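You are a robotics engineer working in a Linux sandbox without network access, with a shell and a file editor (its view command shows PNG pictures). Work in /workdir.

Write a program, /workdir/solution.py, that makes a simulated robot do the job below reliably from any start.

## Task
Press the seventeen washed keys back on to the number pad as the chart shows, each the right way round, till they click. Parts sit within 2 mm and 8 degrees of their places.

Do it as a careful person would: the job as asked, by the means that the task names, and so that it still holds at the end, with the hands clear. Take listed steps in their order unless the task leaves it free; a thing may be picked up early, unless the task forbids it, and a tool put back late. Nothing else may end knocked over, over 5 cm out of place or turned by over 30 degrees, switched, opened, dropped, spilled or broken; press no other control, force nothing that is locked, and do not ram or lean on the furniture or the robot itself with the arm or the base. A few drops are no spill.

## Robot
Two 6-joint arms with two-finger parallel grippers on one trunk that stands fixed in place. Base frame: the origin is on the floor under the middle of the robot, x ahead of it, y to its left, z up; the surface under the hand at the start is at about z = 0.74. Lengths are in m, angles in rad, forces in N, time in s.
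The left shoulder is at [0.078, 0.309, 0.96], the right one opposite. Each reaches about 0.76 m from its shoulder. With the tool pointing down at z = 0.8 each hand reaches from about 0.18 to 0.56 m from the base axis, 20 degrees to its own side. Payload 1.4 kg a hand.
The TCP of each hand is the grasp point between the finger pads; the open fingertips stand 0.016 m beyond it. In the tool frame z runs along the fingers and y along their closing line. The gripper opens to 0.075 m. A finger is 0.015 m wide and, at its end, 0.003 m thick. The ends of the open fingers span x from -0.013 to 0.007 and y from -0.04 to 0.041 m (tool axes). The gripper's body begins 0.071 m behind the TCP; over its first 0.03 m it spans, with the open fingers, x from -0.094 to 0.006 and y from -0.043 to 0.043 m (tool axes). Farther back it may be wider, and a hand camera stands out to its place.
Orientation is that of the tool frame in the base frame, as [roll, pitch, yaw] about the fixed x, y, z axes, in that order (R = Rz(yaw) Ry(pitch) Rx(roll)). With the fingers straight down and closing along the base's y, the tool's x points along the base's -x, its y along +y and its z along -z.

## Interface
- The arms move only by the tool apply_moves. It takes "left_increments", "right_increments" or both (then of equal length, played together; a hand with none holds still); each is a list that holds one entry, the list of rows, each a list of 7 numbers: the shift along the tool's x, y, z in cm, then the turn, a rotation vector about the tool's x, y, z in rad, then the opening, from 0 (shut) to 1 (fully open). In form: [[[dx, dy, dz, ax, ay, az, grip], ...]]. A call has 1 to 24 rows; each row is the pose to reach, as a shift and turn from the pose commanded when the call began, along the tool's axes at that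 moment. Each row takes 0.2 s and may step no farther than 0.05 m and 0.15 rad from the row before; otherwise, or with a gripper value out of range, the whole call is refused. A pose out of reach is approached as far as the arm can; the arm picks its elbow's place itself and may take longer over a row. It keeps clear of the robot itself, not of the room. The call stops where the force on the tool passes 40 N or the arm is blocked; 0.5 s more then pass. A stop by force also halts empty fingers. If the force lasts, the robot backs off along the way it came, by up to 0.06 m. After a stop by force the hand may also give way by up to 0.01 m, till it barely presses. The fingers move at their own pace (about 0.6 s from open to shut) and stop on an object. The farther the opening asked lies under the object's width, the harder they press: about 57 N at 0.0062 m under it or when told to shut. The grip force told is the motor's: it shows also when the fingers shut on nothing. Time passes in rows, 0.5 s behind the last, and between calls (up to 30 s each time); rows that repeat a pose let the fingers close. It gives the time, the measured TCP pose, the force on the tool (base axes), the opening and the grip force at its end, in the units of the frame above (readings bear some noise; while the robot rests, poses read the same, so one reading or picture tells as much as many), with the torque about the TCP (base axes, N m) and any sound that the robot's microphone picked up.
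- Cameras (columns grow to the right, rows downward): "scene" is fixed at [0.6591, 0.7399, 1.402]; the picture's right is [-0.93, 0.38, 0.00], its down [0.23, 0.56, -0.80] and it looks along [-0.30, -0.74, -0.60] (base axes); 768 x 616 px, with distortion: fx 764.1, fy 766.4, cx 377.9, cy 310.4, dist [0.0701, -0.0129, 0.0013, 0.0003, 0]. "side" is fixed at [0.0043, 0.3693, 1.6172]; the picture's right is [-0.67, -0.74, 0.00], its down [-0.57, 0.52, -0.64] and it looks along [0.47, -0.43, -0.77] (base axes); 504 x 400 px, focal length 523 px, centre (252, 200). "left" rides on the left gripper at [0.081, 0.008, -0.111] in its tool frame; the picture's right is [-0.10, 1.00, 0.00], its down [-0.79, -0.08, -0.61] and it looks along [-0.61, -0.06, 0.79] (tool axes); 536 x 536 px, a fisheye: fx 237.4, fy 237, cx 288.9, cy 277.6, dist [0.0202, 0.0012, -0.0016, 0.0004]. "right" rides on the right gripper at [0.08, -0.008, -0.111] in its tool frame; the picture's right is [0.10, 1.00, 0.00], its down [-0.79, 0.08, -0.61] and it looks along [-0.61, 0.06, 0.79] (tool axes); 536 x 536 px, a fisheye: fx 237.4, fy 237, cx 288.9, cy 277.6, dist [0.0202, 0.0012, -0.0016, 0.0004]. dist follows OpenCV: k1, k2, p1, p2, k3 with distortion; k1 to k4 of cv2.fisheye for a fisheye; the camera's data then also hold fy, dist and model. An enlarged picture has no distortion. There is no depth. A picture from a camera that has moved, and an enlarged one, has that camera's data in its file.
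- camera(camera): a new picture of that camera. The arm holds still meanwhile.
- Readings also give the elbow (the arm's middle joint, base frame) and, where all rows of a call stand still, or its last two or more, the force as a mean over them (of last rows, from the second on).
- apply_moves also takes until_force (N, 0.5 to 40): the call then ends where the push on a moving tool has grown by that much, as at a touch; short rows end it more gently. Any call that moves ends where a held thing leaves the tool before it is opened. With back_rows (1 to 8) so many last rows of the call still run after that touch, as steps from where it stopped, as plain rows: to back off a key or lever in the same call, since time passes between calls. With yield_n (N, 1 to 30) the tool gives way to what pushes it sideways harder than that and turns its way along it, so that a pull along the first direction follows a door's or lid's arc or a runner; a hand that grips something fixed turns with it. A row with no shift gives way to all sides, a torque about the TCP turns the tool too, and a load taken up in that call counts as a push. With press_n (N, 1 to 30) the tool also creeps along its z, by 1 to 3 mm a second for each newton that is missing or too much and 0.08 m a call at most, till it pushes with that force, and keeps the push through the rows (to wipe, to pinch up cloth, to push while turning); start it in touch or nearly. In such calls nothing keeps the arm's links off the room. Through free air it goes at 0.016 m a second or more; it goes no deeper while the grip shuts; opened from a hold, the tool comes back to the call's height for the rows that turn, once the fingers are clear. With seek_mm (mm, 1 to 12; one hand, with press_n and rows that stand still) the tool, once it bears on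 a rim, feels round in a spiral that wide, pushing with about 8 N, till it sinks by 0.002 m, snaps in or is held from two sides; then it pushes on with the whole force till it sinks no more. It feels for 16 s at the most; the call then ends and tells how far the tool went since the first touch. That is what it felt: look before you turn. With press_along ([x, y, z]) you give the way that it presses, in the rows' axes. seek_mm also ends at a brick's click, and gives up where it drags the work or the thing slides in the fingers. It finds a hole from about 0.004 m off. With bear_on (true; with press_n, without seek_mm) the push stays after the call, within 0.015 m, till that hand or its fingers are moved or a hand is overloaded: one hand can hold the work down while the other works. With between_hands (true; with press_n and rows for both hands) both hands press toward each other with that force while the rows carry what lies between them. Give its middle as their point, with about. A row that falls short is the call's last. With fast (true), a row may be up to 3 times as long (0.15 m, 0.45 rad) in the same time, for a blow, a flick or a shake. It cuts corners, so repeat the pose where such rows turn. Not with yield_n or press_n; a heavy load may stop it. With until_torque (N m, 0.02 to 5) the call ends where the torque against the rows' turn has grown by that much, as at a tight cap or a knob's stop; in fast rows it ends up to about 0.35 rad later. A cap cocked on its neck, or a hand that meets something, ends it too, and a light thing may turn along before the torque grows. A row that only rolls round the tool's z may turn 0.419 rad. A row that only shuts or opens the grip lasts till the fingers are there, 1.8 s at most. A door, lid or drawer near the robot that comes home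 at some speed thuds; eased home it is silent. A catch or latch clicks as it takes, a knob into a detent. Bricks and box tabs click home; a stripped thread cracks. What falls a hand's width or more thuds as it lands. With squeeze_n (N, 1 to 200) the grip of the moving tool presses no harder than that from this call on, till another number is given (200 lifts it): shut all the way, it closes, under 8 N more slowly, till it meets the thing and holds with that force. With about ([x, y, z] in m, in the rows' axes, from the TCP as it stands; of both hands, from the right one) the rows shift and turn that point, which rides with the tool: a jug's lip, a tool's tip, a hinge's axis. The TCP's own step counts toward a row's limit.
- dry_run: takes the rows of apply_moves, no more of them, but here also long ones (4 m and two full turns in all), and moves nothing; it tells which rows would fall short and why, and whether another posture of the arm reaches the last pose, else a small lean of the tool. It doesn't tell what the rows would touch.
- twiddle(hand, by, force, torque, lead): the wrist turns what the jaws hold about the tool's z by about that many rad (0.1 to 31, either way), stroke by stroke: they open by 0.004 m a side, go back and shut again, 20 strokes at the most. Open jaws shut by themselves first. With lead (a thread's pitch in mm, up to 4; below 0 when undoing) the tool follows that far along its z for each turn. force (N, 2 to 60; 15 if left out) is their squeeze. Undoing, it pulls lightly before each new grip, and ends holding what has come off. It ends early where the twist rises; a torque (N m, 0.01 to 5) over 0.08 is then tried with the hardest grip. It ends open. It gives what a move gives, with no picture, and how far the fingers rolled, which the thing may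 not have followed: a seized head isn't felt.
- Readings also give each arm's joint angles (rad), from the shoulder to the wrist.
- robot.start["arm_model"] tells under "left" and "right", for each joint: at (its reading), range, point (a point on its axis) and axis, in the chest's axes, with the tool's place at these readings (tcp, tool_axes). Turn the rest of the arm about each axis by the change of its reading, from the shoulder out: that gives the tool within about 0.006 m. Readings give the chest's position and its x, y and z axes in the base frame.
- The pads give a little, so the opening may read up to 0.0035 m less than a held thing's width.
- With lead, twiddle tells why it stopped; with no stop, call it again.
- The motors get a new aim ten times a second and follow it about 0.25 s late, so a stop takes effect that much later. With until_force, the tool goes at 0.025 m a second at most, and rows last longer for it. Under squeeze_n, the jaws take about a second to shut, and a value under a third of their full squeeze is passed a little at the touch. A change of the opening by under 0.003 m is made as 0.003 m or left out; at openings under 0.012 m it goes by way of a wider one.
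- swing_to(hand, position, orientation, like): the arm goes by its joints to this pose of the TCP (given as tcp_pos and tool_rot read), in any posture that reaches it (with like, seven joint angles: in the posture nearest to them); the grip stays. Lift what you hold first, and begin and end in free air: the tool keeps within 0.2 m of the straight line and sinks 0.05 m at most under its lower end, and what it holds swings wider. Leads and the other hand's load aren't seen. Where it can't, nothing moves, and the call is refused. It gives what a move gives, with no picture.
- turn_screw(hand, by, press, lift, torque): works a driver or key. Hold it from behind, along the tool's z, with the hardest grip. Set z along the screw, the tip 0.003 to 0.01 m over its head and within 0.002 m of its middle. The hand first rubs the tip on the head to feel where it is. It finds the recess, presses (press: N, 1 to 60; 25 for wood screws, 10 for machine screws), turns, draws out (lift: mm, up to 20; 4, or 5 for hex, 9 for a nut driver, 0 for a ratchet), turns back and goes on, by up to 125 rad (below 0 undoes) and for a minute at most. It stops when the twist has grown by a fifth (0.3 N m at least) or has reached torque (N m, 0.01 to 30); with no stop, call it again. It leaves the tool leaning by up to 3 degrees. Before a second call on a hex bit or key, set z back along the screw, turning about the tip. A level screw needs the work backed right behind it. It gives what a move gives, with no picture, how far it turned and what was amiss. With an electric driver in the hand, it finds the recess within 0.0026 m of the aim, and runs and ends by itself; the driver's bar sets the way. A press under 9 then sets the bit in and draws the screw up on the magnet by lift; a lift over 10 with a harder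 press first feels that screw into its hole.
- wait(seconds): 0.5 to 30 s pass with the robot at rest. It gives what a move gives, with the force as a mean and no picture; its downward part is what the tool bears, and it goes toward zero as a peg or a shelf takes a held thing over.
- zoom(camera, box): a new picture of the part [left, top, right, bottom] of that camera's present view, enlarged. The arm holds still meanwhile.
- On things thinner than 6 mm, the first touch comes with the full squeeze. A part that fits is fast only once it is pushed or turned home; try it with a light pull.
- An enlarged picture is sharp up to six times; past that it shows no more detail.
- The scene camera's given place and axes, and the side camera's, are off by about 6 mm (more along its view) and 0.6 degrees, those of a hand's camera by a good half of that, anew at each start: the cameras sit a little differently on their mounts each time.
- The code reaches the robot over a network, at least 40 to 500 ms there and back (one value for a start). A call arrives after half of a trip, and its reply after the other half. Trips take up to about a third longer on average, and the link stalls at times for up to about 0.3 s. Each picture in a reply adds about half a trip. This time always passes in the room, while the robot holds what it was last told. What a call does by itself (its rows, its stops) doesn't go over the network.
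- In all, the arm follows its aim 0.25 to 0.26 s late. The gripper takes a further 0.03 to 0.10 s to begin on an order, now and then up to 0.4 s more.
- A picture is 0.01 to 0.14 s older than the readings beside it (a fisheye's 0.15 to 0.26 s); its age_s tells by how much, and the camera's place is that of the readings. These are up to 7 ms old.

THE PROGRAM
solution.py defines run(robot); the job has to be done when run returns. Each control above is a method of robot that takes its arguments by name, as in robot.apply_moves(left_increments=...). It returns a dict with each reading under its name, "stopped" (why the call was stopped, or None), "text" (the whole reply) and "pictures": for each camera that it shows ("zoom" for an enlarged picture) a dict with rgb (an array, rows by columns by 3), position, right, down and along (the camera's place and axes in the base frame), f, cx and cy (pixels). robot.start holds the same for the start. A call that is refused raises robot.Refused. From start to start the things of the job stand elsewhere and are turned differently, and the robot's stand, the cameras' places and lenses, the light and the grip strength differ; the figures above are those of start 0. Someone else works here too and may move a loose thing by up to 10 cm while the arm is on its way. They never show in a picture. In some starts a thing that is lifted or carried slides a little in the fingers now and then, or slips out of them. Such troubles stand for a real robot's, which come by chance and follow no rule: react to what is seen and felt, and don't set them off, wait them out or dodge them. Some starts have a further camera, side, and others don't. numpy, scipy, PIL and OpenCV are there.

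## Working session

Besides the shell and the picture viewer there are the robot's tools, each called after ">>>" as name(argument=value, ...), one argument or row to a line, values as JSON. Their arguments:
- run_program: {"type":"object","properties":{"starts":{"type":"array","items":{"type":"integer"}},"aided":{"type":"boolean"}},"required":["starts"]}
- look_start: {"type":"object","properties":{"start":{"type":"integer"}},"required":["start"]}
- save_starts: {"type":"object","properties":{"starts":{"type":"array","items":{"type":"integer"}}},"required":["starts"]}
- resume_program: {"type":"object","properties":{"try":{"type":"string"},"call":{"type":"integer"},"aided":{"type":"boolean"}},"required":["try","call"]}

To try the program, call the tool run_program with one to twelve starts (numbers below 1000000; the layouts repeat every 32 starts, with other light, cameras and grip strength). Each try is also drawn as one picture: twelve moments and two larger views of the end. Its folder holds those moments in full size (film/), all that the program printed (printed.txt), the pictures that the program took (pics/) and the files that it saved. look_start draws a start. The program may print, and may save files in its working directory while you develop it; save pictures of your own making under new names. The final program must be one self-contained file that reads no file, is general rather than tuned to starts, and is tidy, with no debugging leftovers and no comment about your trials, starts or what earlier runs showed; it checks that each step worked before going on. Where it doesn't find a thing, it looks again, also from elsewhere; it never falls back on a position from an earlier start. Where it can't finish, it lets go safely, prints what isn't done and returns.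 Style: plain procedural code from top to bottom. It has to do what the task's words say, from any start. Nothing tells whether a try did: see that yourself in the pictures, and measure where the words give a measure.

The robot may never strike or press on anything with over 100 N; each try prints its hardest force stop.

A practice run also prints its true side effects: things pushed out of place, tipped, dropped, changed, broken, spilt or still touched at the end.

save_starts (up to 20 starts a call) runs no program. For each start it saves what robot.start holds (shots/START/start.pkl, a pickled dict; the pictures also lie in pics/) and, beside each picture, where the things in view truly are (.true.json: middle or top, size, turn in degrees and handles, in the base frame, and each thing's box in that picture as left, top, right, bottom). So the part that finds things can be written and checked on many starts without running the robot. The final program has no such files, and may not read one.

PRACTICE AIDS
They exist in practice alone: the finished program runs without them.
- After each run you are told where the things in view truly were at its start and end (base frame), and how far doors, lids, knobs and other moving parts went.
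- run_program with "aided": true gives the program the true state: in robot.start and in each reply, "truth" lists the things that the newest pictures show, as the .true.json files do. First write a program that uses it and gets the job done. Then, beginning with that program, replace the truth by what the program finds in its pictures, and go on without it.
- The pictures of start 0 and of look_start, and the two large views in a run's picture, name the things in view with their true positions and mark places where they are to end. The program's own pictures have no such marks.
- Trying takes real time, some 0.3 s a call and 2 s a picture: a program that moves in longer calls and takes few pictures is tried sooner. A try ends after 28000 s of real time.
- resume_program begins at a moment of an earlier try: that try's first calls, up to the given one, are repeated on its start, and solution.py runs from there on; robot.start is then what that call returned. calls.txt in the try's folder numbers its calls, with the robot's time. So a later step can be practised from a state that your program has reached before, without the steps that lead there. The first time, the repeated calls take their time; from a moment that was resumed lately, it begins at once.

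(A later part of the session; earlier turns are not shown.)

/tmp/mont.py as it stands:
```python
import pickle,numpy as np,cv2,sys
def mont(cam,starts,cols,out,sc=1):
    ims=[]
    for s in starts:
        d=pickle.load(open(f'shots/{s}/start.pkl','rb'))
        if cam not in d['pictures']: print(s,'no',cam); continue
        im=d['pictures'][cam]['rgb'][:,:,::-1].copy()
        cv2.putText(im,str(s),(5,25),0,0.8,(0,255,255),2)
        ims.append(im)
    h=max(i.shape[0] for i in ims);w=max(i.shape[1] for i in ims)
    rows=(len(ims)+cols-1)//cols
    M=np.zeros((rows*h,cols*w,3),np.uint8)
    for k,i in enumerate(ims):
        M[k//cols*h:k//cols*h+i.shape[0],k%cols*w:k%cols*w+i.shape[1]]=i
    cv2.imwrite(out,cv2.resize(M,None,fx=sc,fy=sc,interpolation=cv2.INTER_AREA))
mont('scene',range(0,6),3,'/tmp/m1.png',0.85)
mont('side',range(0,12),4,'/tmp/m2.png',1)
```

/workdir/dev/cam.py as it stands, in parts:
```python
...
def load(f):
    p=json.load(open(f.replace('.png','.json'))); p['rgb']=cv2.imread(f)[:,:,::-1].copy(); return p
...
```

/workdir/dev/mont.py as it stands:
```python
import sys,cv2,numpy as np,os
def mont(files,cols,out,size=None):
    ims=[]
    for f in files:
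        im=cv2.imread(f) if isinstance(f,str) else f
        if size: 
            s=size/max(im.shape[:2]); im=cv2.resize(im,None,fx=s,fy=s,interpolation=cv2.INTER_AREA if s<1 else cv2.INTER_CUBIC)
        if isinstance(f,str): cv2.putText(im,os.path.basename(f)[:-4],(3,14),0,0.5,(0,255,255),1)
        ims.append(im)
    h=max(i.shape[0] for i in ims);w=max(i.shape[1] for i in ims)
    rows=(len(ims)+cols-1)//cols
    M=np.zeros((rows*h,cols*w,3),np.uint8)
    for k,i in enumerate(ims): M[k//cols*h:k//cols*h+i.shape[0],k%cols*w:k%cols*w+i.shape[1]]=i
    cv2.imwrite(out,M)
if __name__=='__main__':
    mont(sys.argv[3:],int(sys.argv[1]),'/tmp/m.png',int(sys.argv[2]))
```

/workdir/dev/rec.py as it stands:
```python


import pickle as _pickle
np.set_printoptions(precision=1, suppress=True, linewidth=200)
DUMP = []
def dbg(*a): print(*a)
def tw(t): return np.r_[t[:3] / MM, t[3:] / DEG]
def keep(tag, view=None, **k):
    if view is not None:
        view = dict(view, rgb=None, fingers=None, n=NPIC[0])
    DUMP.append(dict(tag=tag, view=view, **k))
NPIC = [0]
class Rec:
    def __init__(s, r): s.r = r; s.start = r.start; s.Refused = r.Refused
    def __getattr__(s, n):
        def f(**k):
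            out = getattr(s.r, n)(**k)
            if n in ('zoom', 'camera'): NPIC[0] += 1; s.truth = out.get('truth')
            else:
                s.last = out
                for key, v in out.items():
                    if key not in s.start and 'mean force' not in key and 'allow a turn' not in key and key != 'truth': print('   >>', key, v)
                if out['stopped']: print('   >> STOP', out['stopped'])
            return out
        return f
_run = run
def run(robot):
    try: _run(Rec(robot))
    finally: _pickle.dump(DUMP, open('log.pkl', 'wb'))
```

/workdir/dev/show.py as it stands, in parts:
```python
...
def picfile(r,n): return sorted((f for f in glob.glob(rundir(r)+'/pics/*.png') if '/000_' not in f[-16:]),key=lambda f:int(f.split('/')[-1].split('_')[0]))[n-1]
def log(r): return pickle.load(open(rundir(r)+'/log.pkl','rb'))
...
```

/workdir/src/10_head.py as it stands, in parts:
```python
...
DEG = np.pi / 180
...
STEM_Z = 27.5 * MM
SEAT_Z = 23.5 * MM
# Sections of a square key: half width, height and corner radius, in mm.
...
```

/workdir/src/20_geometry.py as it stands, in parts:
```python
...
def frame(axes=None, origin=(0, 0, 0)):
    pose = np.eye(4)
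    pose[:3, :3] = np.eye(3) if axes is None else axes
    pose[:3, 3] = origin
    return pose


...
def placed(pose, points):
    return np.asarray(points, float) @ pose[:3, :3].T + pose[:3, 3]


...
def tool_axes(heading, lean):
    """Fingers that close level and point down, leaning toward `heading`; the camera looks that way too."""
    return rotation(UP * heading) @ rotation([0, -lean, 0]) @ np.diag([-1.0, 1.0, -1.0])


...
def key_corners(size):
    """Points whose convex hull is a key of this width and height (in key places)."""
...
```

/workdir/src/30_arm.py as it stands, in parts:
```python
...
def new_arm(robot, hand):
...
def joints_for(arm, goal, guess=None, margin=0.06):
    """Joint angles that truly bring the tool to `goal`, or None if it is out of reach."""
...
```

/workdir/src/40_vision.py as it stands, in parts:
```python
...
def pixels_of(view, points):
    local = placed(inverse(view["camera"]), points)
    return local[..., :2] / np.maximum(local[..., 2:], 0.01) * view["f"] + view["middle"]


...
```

```bash
cd /workdir && sed -n '7,$p' runs/019_start0/printed.txt | cut -c1-200 | head -75
```

```text
1 11 (0.98, 0.83) moved [ 0.27 -1.   -0.44 -0.12  0.78  0.57] z 739.6 miss [-0.95  0.97  0.18  0.05 -1.   -0.44]
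1 12 (0.95, 0.78) moved [ 0.25  0.4   0.65 -0.16  0.84  0.22] z 740.2 miss [ 0.43  0.39  0.17  0.21 -0.97 -0.07]
1 13 (0.95, 0.78) moved [ 0.11 -0.02 -0.17 -0.24  0.87  0.01] z 740.0 miss [-0.39  0.42 -0.16  0.21 -0.68  0.13]
     trim 3 0.55 -> 0.22
1 14 (0.95, 0.77) moved [-0.08 -0.3   0.11 -0.19  0.89  0.04] z 740.1 miss [-0.28  0.41 -0.26  0.17 -0.74  0.1 ]
 held 15 (0.84, 0.53) 0.0153 corner [ 0.16 -1.2   8.38]
 hover 17 8 [-1.34  1.54 35.55  0.83  0.38  0.06]
     trim 1 0.36 -> 0.26
 down 18 [ 0.01  0.26 27.11  0.51 -0.12 -0.11] [-0.77, -1.18, 4.15] 0.0153
 F 5 19 [-0.08  0.21 27.13  0.25 -0.07 -0.16] [0.22, -0.14, 4.35] [ 0.23 -0.3   0.03  0.05  1.77  1.36] 0.0153
 F 9 20 [-0.02  0.21 27.04  0.36 -0.08 -0.23] [0.91, 0.29, 7.48] [ 0.42 -0.13  1.44  1.52  1.53  0.74] 0.0153
   >> heard snap
 F 13 21 [ 0.08  0.03 26.94  0.12 -0.01 -0.2 ] [1.47, 0.42, 10.35] [ 0.55  0.63  3.17  1.95 -0.72 -0.1 ] 0.0153
 F 17 22 [-0.02 -0.14 26.43 -0.79  0.19 -0.06] [-0.92, -1.34, 14.66] [ 0.43  2.47  3.28  6.25 -1.11 -1.03] 0.0153
 F 22 23 [-0.02  0.21 26.17 -0.63  0.31 -0.19] [0.71, 0.14, 19.73] [ 0.47  2.06  9.93  6.45 -0.22 -1.19] 0.0153
 F 28 24 [ 3.08 -4.64 18.66 -1.65 -0.29 -0.07] [-0.82, -1.08, 24.58] [-1.2  13.78 13.11  7.92 -1.16 -1.92] 0.0162
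 relax [-0.03  0.74 25.95 -0.4   0.46 -0.25] [-0.    6.34  3.67  5.59 -2.1   0.  ]
0.0192 0.0
final 28 [-0.    0.39 26.03 -0.35  0.37 -0.12]
3 29 (0.98, 0.75) moved [-1.32  3.42 -0.38 -0.21  0.64  0.06] z 739.6 miss [-2.13 -3.05 -2.24  0.23 -0.32  0.18]
3 30 (0.94, 0.72) moved [ 1.08  0.14  1.01 -0.14  0.67 -0.06] z 740.6 miss [-1.98 -0.19 -1.86 -0.04 -0.37 -0.15]
3 31 (0.94, 0.57) moved [-0.39 -0.08 -0.26 -0.14  0.67  0.33] z 740.4 miss [-1.07 -0.08 -1.72 -0.17 -0.46 -0.15]
     trim 5 1.90 -> 0.42
3 32 (0.94, 0.66) moved [ 0.03  0.08  0.19 -0.13  0.67 -0.02] z 740.6 miss [-0.32  0.27  0.07 -0.16 -0.79 -0.18]
 held 33 (0.81, 0.57) 0.0153 corner [ 0.11 -1.14  8.76]
 hover 35 9 [-1.62 -0.4  32.2   0.52  0.42 -0.22]
     trim 3 1.68 -> 0.07
 hover 36 9 [-0.28  0.6  32.39  0.72  0.06 -0.43]
     trim 3 0.66 -> 0.16
 hover 37 9 [-0.99  0.83 32.26  0.85  0.13 -0.37]
     trim 0 0.34 -> 0.34
 down 38 [-0.    0.4  27.05  1.05 -0.36 -0.59] [-0.73, -1.66, 3.04] 0.0153
 F 5 39 [-0.02  0.17 27.16  0.79 -0.24 -0.49] [0.57, -0.07, 3.01] [-1.3  -0.16 -1.01  1.51 -1.71 -0.5 ] 0.0153
 F 9 40 [ 0.06  0.08 27.04  0.55 -0.23 -0.46] [1.7, 0.82, 6.0] [-1.19  0.3   0.35  2.11 -2.81 -1.22] 0.0153
   >> heard snap
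 F 13 41 [-0.02  0.61 25.91 -0.28  0.08 -0.66] [2.13, 0.64, 9.64] [-2.04  1.76  4.45 -1.88 -3.17 -0.89] 0.0153
 F 17 42 [ 0.01  0.47 26.03 -0.23  0.1  -0.57] [1.44, 0.67, 13.8] [-2.44  1.33  5.66  1.39 -4.32 -1.6 ] 0.0153
 F 22 43 [-0.    0.58 25.93 -0.43  0.02 -0.53] [1.1, 0.88, 18.24] [-2.53  5.12  6.94  3.91 -4.43 -1.34] 0.0159
 F 28 44 [ 2.05 -5.66 12.18 -1.73 -0.45 -0.39] [3.12, 1.54, 20.84] [ -1.41  26.5   19.69  -8.56 -10.11  -0.29] 0.0177
 relax [-0.01 -2.17 14.07 -1.1   0.05 -0.62] [-0.    6.08  3.59  5.7  -2.15  0.06]
0.0207 0.1
final 48 [-0.02  0.42 25.96 -0.6   0.14 -0.43]
2 49 (0.98, 0.78) moved [ 1.15  0.05 -0.38  0.12  0.42  0.14] z 739.6 miss [-0.88 -0.94  1.2  -0.26 -0.37 -0.21]
2 50 (0.97, 0.69) moved [-0.53 -0.19 -0.23  0.09  0.54  0.12] z 739.4 miss [-1.48 -0.71 -0.1  -0.15 -0.35 -0.27]
2 51 (0.97, 0.62) moved [0.26 1.08 0.53 0.11 0.49 0.26] z 739.9 miss [ 1.36  0.09  0.14 -0.09 -0.9  -0.16]
     trim 2 1.71 -> 0.39
2 52 (0.97, 0.68) moved [-0.01 -0.14 -0.15  0.1   0.53 -0.11] z 739.8 miss [-0.31  0.41 -0.12  0.06 -0.51 -0.02]
 held 53 (0.85, 0.43) 0.0153 corner [ 0.2  -1.36  8.38]
 hover 55 6 [-0.14 -0.08 33.59  0.02 -0.08  0.27]
     trim 4 1.71 -> 0.27
 hover 56 6 [-1.03  0.83 33.54  0.42  0.1   0.22]
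     trim 3 0.54 -> 0.27
 down 57 [ 0.1   0.4  27.09  0.67 -0.39 -0.18] [0.52, -0.19, 2.72] 0.0153
 F 5 58 [ 0.07  0.41 27.02  0.51 -0.27 -0.16] [-0.85, -1.26, 3.22] [-0.92  1.28 -1.67  0.4  -0.05  0.18] 0.0153
 F 9 59 [ 0.14  0.21 26.98  0.33 -0.26 -0.09] [2.25, 1.44, 6.94] [-0.92  0.3   1.52  0.14 -2.16 -1.55] 0.0153
   >> heard snap
 F 13 60 [-0.06  0.66 25.91 -0.22  0.09 -0.09] [0.46, -0.19, 9.92] [-0.4   2.47  3.49 -1.83 -2.05 -2.04] 0.0153
 F 17 61 [-0.04  0.47 26.08 -0.37  0.14 -0.19] [0.22, -0.05, 14.1] [-1.83  1.8   4.89  2.79 -2.77 -1.92] 0.0153
 F 22 62 [-0.04  0.63 25.97 -0.34  0.24 -0.18] [0.55, 0.13, 19.48] [-2.35  2.7   6.53  5.51 -3.94 -2.53] 0.015
 F 28 63 [ 2.78 -3.44 20.03 -1.16 -0.23 -0.03] [-1.17, -1.44, 24.42] [-2.08 12.39 12.28  6.79 -3.04 -2.07] 0.0156
 relax [-0.08  0.98 25.71 -0.29  0.32 -0.14] [-0.    6.21  3.64  5.72 -1.98  0.  ]
0.0174 0.0
  truth Enter 16 {'name': 'orange key', 'centre': [0.387, -0.236, 0.747], 'size': [0.018, 0.037, 0.014], 'yaw': -95.0, 'tilt': 0, 'foot_top_z': [0.74, 0.754]}
  truth Enter 16 {'name': 'orange key', 'centre': [0.388, -0.236, 0.747], 'size': [0.018, 0.037, 0.014], 'yaw': -95.0, 'tilt': 0, 'foot_top_z': [0.74, 0.754]}
  truth Enter 16 {'name': 'orange key', 'centre': [0.389, -0.236, 0.747], 'size': [0.018, 0.037, 0.014], 'yaw': -95.0, 'tilt': 1, 'foot_top_z': [0.74, 0.754]}
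  truth Enter 16 {'name': 'orange key', 'centre': [0.39, -0.236, 0.747], 'size': [0.018, 0.037, 0.014], 'yaw': -95.0, 'tilt': 1, 'foot_top_z': [0.74, 0.754]}
  truth Enter 16 {'name': 'orange key', 'centre': [0.391, -0.236, 0.747], 'size': [0.018, 0.037, 0.014], 'yaw': -95.0, 'tilt': 1, 'foot_top_z': [0.74, 0.754]}
  truth Enter 16 {'name': 'orange key', 'centre': [0.392, -0.236, 0.747], 'size': [0.018, 0.037, 0.014], 'yaw': -95.0, 'tilt': 1, 'foot_top_z': [0.74, 0.755]}
  truth Enter 16 {'name': 'orange key', 'centre': [0.393, -0.236, 0.747], 'size': [0.018, 0.037, 0.014], 'yaw': -96.0, 'tilt': 1, 'foot_top_z': [0.74, 0.755]}
  truth Enter 16 {'name': 'orange key', 'centre': [0.394, -0.236, 0.747], 'size': [0.018, 0.037, 0.014], 'yaw': -95.0, 'tilt': 1, 'foot_top_z': [0.74, 0.754]}
  truth Enter 16 {'name': 'orange key', 'centre': [0.397, -0.236, 0.747], 'size': [0.018, 0.037, 0.014], 'yaw': -95.0, 'tilt': 1, 'foot_top_z': [0.74, 0.755]}
  truth Enter 16 {'name': 'orange key', 'centre': [0.398, -0.236, 0.747], 'size': [0.018, 0.037, 0.014], 'yaw': -95.0, 'tilt': 1, 'foot_top_z': [0.74, 0.754]}
  truth Enter 16 {'name': 'orange key', 'centre': [0.4, -0.236, 0.747], 'size': [0.018, 0.037, 0.014], 'yaw': -95.0, 'tilt': 1, 'foot_top_z': [0.74, 0.754]}
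  truth Enter 16 {'name': 'orange key', 'centre': [0.401, -0.236, 0.747], 'size': [0.018, 0.037, 0.014], 'yaw': -95.0, 'tilt': 2, 'foot_top_z': [0.74, 0.755]}
  truth Enter 16 {'name': 'orange key', 'centre': [0.402, -0.236, 0.748], 'size': [0.018, 0.037, 0.014], 'yaw': -95.0, 'tilt': 3, 'foot_top_z': [0.74, 0.755]}
```

```bash
cd /workdir; python dev/show.py 19 4 400 57 62 63 64 65 66 67 68 69 70 27 44; du -sh runs/019_start0
```

```text
1.1G	runs/019_start0
```

View /tmp/m.png

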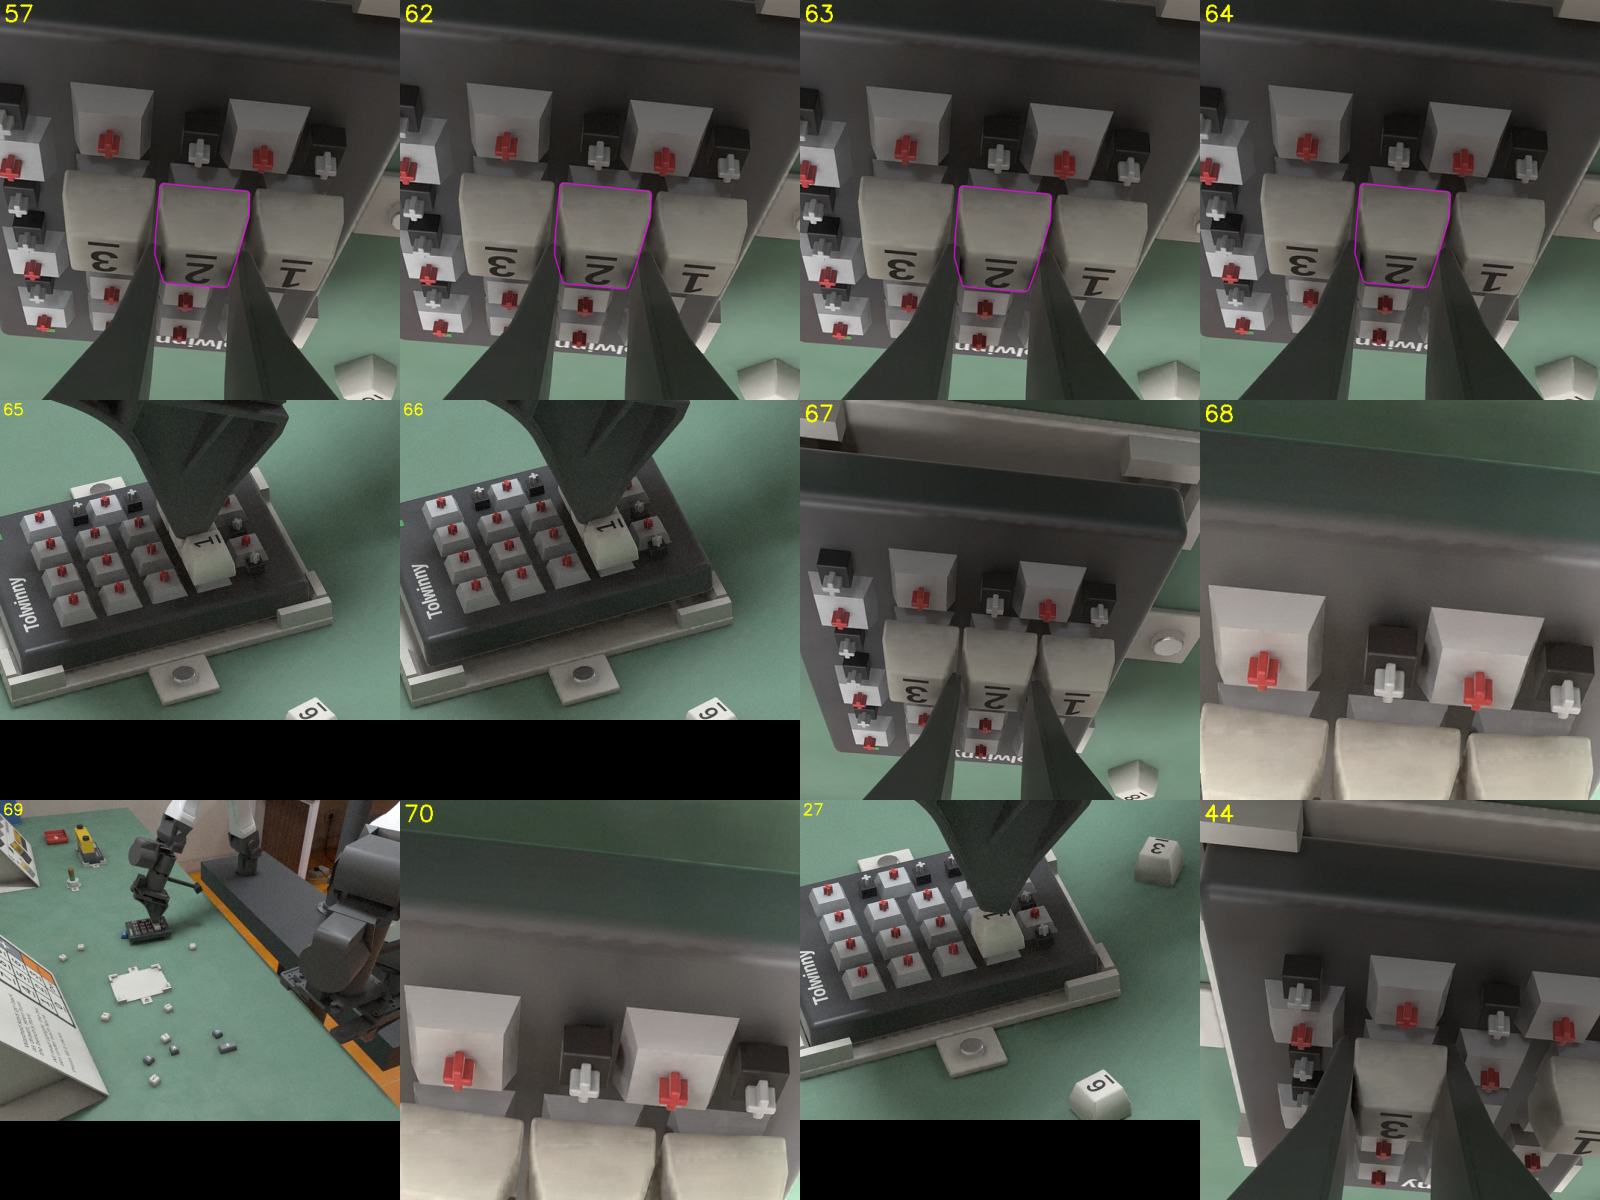

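```bash
cd /workdir
cd runs/019_start0/pics && ls | awk -F_ '$1+0>190' | xargs rm; cd /workdir
sed -i 's/^SEAT_Z = 23.5/SEAT_Z = 26.0/' src/10_head.py
python - <<'E'
s=open('dev/rec.py').read()
s=s.replace("            out = getattr","            CALLS[0] += 1\n            if CALLS[0] > MAXCALLS: raise SystemExit('call cap')\n            out = getattr").replace("NPIC = [0]","NPIC = [0]; CALLS = [0]; MAXCALLS = globals().get('MAXCALLS', 1800)")
open('dev/rec.py','w').write(s)
E
cat > /tmp/a.py <<'E'
import sys,time; sys.path.insert(0,'dev')
from show import *
class R: start=pickle.load(open('shots/0/start.pkl','rb'))
arm=new_arm(R,'right'); t=time.time(); n=0
for lean in (15,25,30,35,40,45):
    print('lean',lean,' y=',np.arange(-.18,.13,.03)*100)
    for x in (.47,.5,.53,.56,.59):
        row=[]
        for y in np.arange(-.18,.13,.03):
            A=tool_axes(0,lean*DEG); q=joints_for(arm,frame(A,np.array([x,y,.74+.04])-A@[.006,0,.016])); row.append('  - ' if q is None else '%.2f'%q[2]); n+=1
        print(x,' '.join(row))
print((time.time()-t)/n)
mont([cv2.imread(glob.glob('shots/%d/pics/*scene.png'%i)[0]) for i in (1,3,5,6,9,12,14,17,20,23,27,30)],4,'/tmp/m.png',480)
E
python /tmp/a.py
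```

```text
lean 15  y= [-18. -15. -12.  -9.  -6.  -3.   0.   3.   6.   9.  12.]
0.47 1.63 1.57 1.50 1.41 1.30 1.17 1.01 0.78   -    -    - 
0.5 1.45 1.39 1.31 1.21 1.09 0.93 0.69   -    -    -    - 
0.53 1.24 1.17 1.08 0.95 0.78 0.49   -    -    -    -    - 
0.56 0.97 0.88 0.74 0.51   -    -    -    -    -    -    - 
0.59 0.50   -    -    -    -    -    -    -    -    -    - 
lean 25  y= [-18. -15. -12.  -9.  -6.  -3.   0.   3.   6.   9.  12.]
0.47 1.88 1.83 1.76 1.67 1.58 1.46 1.33 1.17 0.96 0.65   - 
0.5 1.73 1.67 1.60 1.51 1.41 1.29 1.14 0.95 0.66   -    - 
0.53 1.56 1.50 1.42 1.33 1.22 1.08 0.89 0.60   -    -    - 
0.56 1.36 1.30 1.21 1.11 0.97 0.78   -    -    -    -    - 
0.59 1.13 1.05 0.95 0.80 0.57   -    -    -    -    -    - 
lean 30  y= [-18. -15. -12.  -9.  -6.  -3.   0.   3.   6.   9.  12.]
0.47 2.00 1.94 1.87 1.79 1.69 1.58 1.46 1.31 1.13 0.89   - 
0.5 1.85 1.79 1.73 1.64 1.54 1.43 1.29 1.13 0.92 0.57   - 
0.53 1.69 1.64 1.56 1.48 1.37 1.25 1.10 0.90 0.57   -    - 
0.56 1.52 1.46 1.38 1.29 1.17 1.02 0.83   -    -    -    - 
0.59 1.31 1.25 1.16 1.05 0.91 0.69   -    -    -    -    - 
lean 35  y= [-18. -15. -12.  -9.  -6.  -3.   0.   3.   6.   9.  12.]
0.47 2.10 2.05 1.98 1.90 1.80 1.70 1.57 1.43 1.27 1.06 0.78
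0.5 1.96 1.91 1.84 1.76 1.66 1.56 1.43 1.28 1.09 0.85   - 
0.53 1.82 1.76 1.69 1.61 1.51 1.40 1.26 1.09 0.87   -    - 
0.56 1.65 1.60 1.52 1.44 1.33 1.21 1.05 0.83   -    -    - 
0.59 1.47 1.41 1.33 1.24 1.12 0.96 0.75   -    -    -    - 
lean 40  y= [-18. -15. -12.  -9.  -6.  -3.   0.   3.   6.   9.  12.]
0.47 2.20 2.14 2.08 1.99 1.90 1.80 1.68 1.54 1.39 1.20 0.97
0.5 2.07 2.01 1.95 1.87 1.77 1.67 1.55 1.41 1.24 1.03 0.74
0.53 1.93 1.87 1.81 1.73 1.63 1.52 1.39 1.24 1.06 0.80   - 
0.56 1.78 1.72 1.65 1.57 1.47 1.36 1.22 1.04 0.80   -    - 
0.59 1.61 1.55 1.48 1.39 1.29 1.15 0.99 0.76   -    -    - 
lean 45  y= [-18. -15. -12.  -9.  -6.  -3.   0.   3.   6.   9.  12.]
0.47 2.30 2.24 2.17 2.09 1.99 1.89 1.77 1.64 1.49 1.32 1.11
0.5 2.17 2.11 2.04 1.96 1.87 1.77 1.65 1.52 1.36 1.18 0.94
0.53 2.03 1.98 1.91 1.83 1.74 1.64 1.51 1.37 1.21 0.99 0.68
0.56 1.89 1.83 1.77 1.69 1.59 1.48 1.35 1.20 1.01 0.73   - 
0.59 1.73 1.67 1.61 1.52 1.42 1.31 1.16 0.98 0.72   -    - 
0.0035908446167454574
```

View /tmp/m.png

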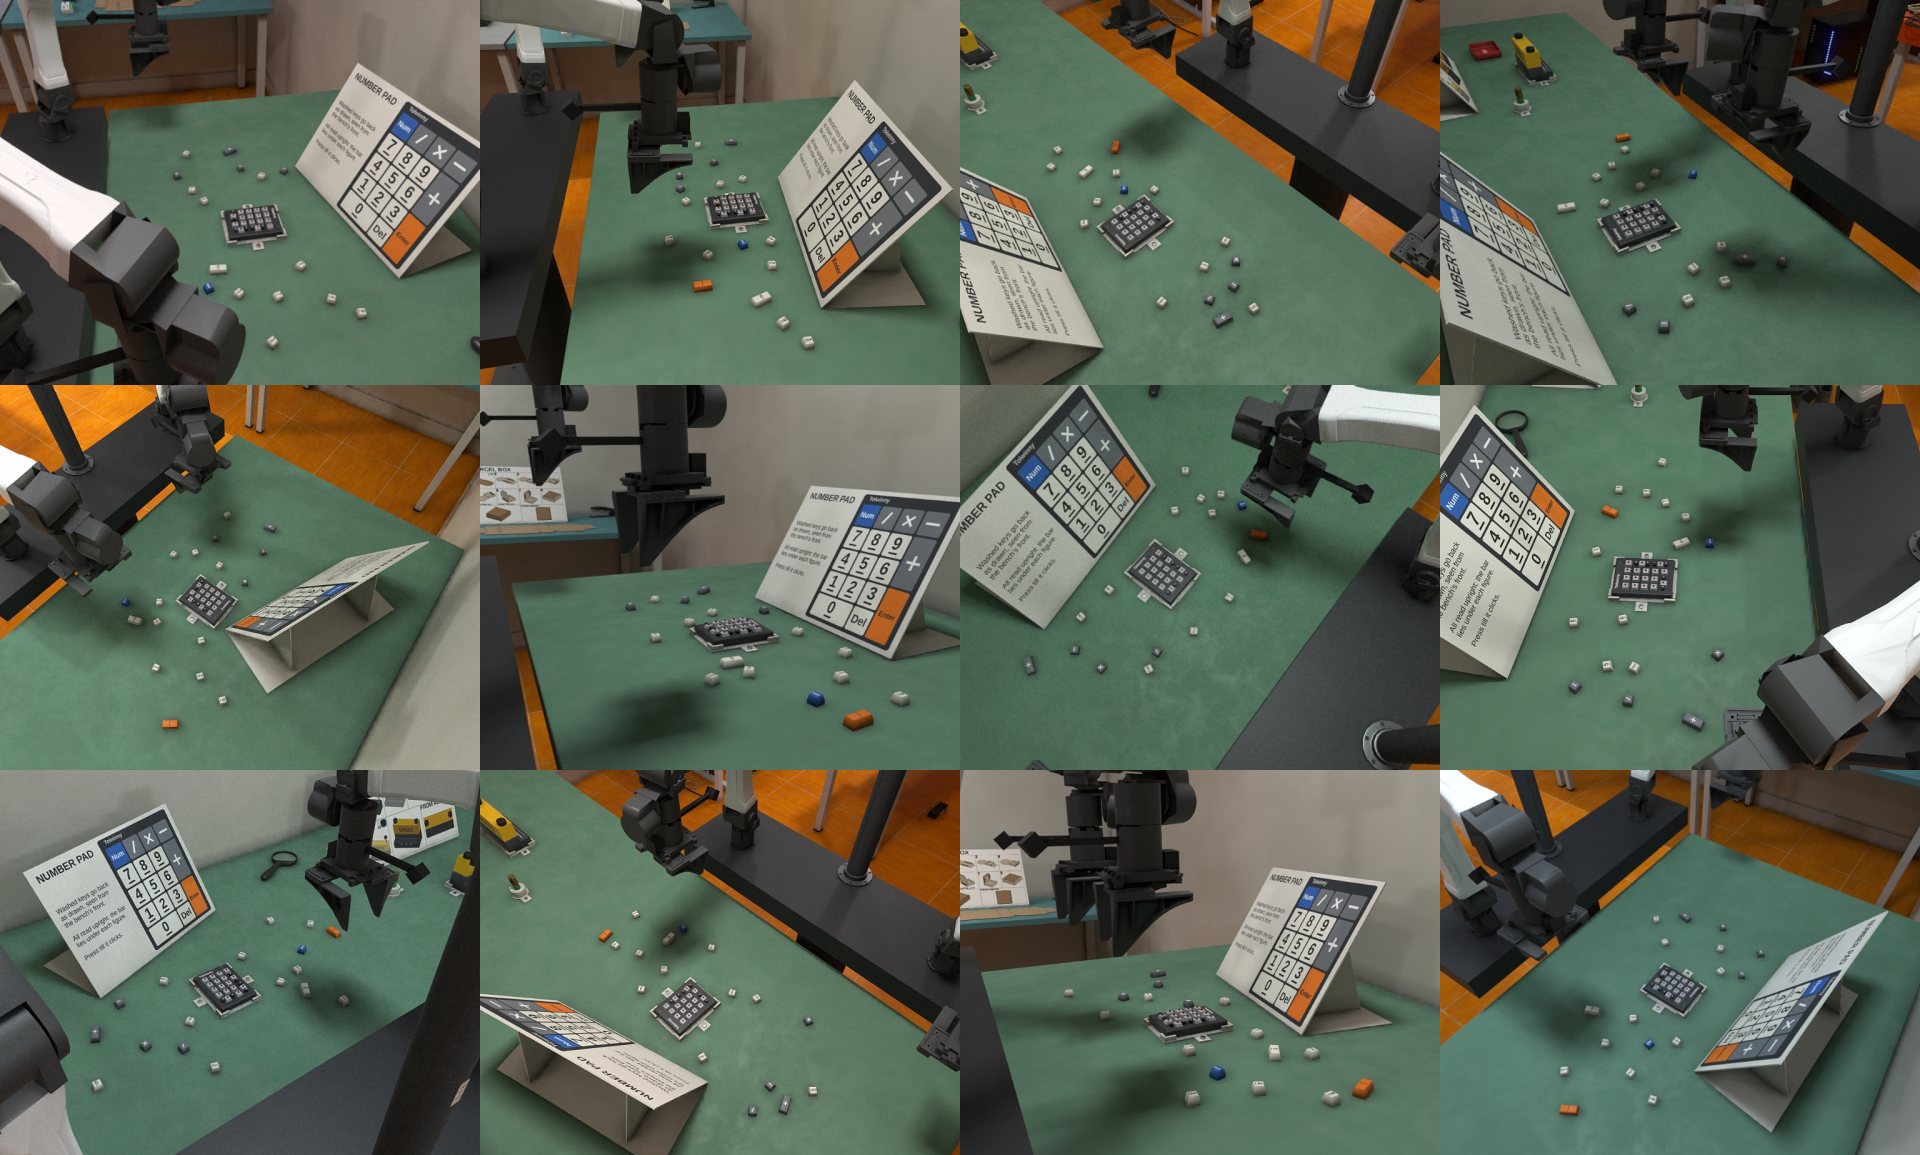

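```bash
cd /workdir && sed -n 7,12p runs/017_start0/printed.txt; python dev/show.py 17 3 536 15 16 17
```

```text
2 11 (0.98, 0.51) moved [0.1 1.6 0.1 0.1 0.6 0.7] z 740.1 miss [-0.7 -0.5 -1.8 -0.2 -0.4 -0.6]
2 12 (0.97, 0.38) moved [-0.8 -0.5 -0.2 -0.   0.8  0.2] z 739.9 miss [-1.8 -0.3 -1.9 -0.1 -0.2 -0.3]
2 13 (0.96, 0.53) moved [-0.2  0.2  0.3  0.2  0.7  0.3] z 740.2 miss [-1.2 -0.4 -1.2 -0.3 -0.7 -0.2]
2 14 (0.96, 0.53) moved [ 0.5 -1.   0.1  0.2  0.6 -0. ] z 740.3 miss [ 1.3  0.9  0.1 -0.1 -0.9  0.2]
2 15 (0.96, 0.47) moved [-0.5  0.1 -0.6  0.1  0.7  0. ] z 739.7 miss [-1.4 -0.  -0.3 -0.3 -0.3  0.2]
 held 16 (0.8, 0.31) 0.0141 corner [-0.1 -1.6  9. ]
```

View /tmp/m.png

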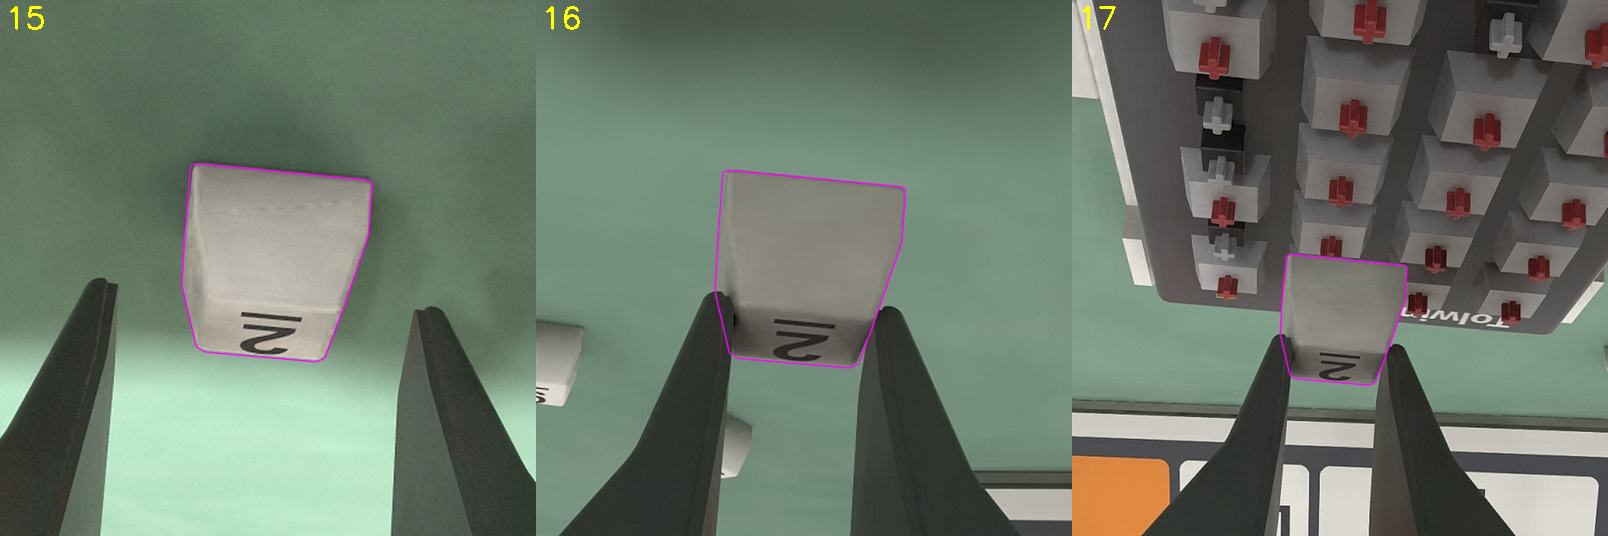

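```bash
cd /workdir && cat > /tmp/a.py <<'E'
import sys,time; sys.path.insert(0,'dev')
from show import *
L=log(17); ims=[]
for n in (15,16):
    im=cv2.imread(picfile(17,n)); e=[e for e in L if e['view'] and e['view']['n']==n][0]
    for x0 in (165,335):
        c=im[160:260,x0:x0+50].astype(float); c=np.clip((c-c.mean((0,1)))*4+128,0,255).astype(np.uint8); c=cv2.resize(c,None,fx=7,fy=7,interpolation=cv2.INTER_NEAREST)
        h=cv2.convexHull(((pixels_of(e['view'],placed(e['pose'],key_corners((1,1))))-[x0-.5,159.5])*7).astype(np.int32)); cv2.polylines(c,[h],True,(0,0,255),1); ims.append(c)
    print(im[218:224,178:202].mean(0).T.round().astype(int))
mont(ims,4,'/tmp/m.png')
E
python /tmp/a.py
```

```text
[[26 26 26 26 24 24 22 23 34 46 50 53 55 56 58 60 64 67 68 68 66 63 61 60]
 [33 34 34 34 32 32 29 30 41 52 56 59 62 62 65 67 70 73 75 74 72 69 67 66]
 [26 26 27 27 25 25 23 25 38 51 56 60 63 64 67 69 72 76 77 77 74 72 70 68]]
[[101 101 101 101 101 100  98  93  93  97  98 101 104 106 108 106 104 100  97  96  97  98  99  99]
 [123 122 122 122 122 121 117 110 109 111 112 114 116 118 120 118 115 112 109 108 108 109 110 110]
 [ 93  93  92  92  93  94  98  99 104 110 113 115 118 120 122 120 117 114 111 109 110 110 111 112]]
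```

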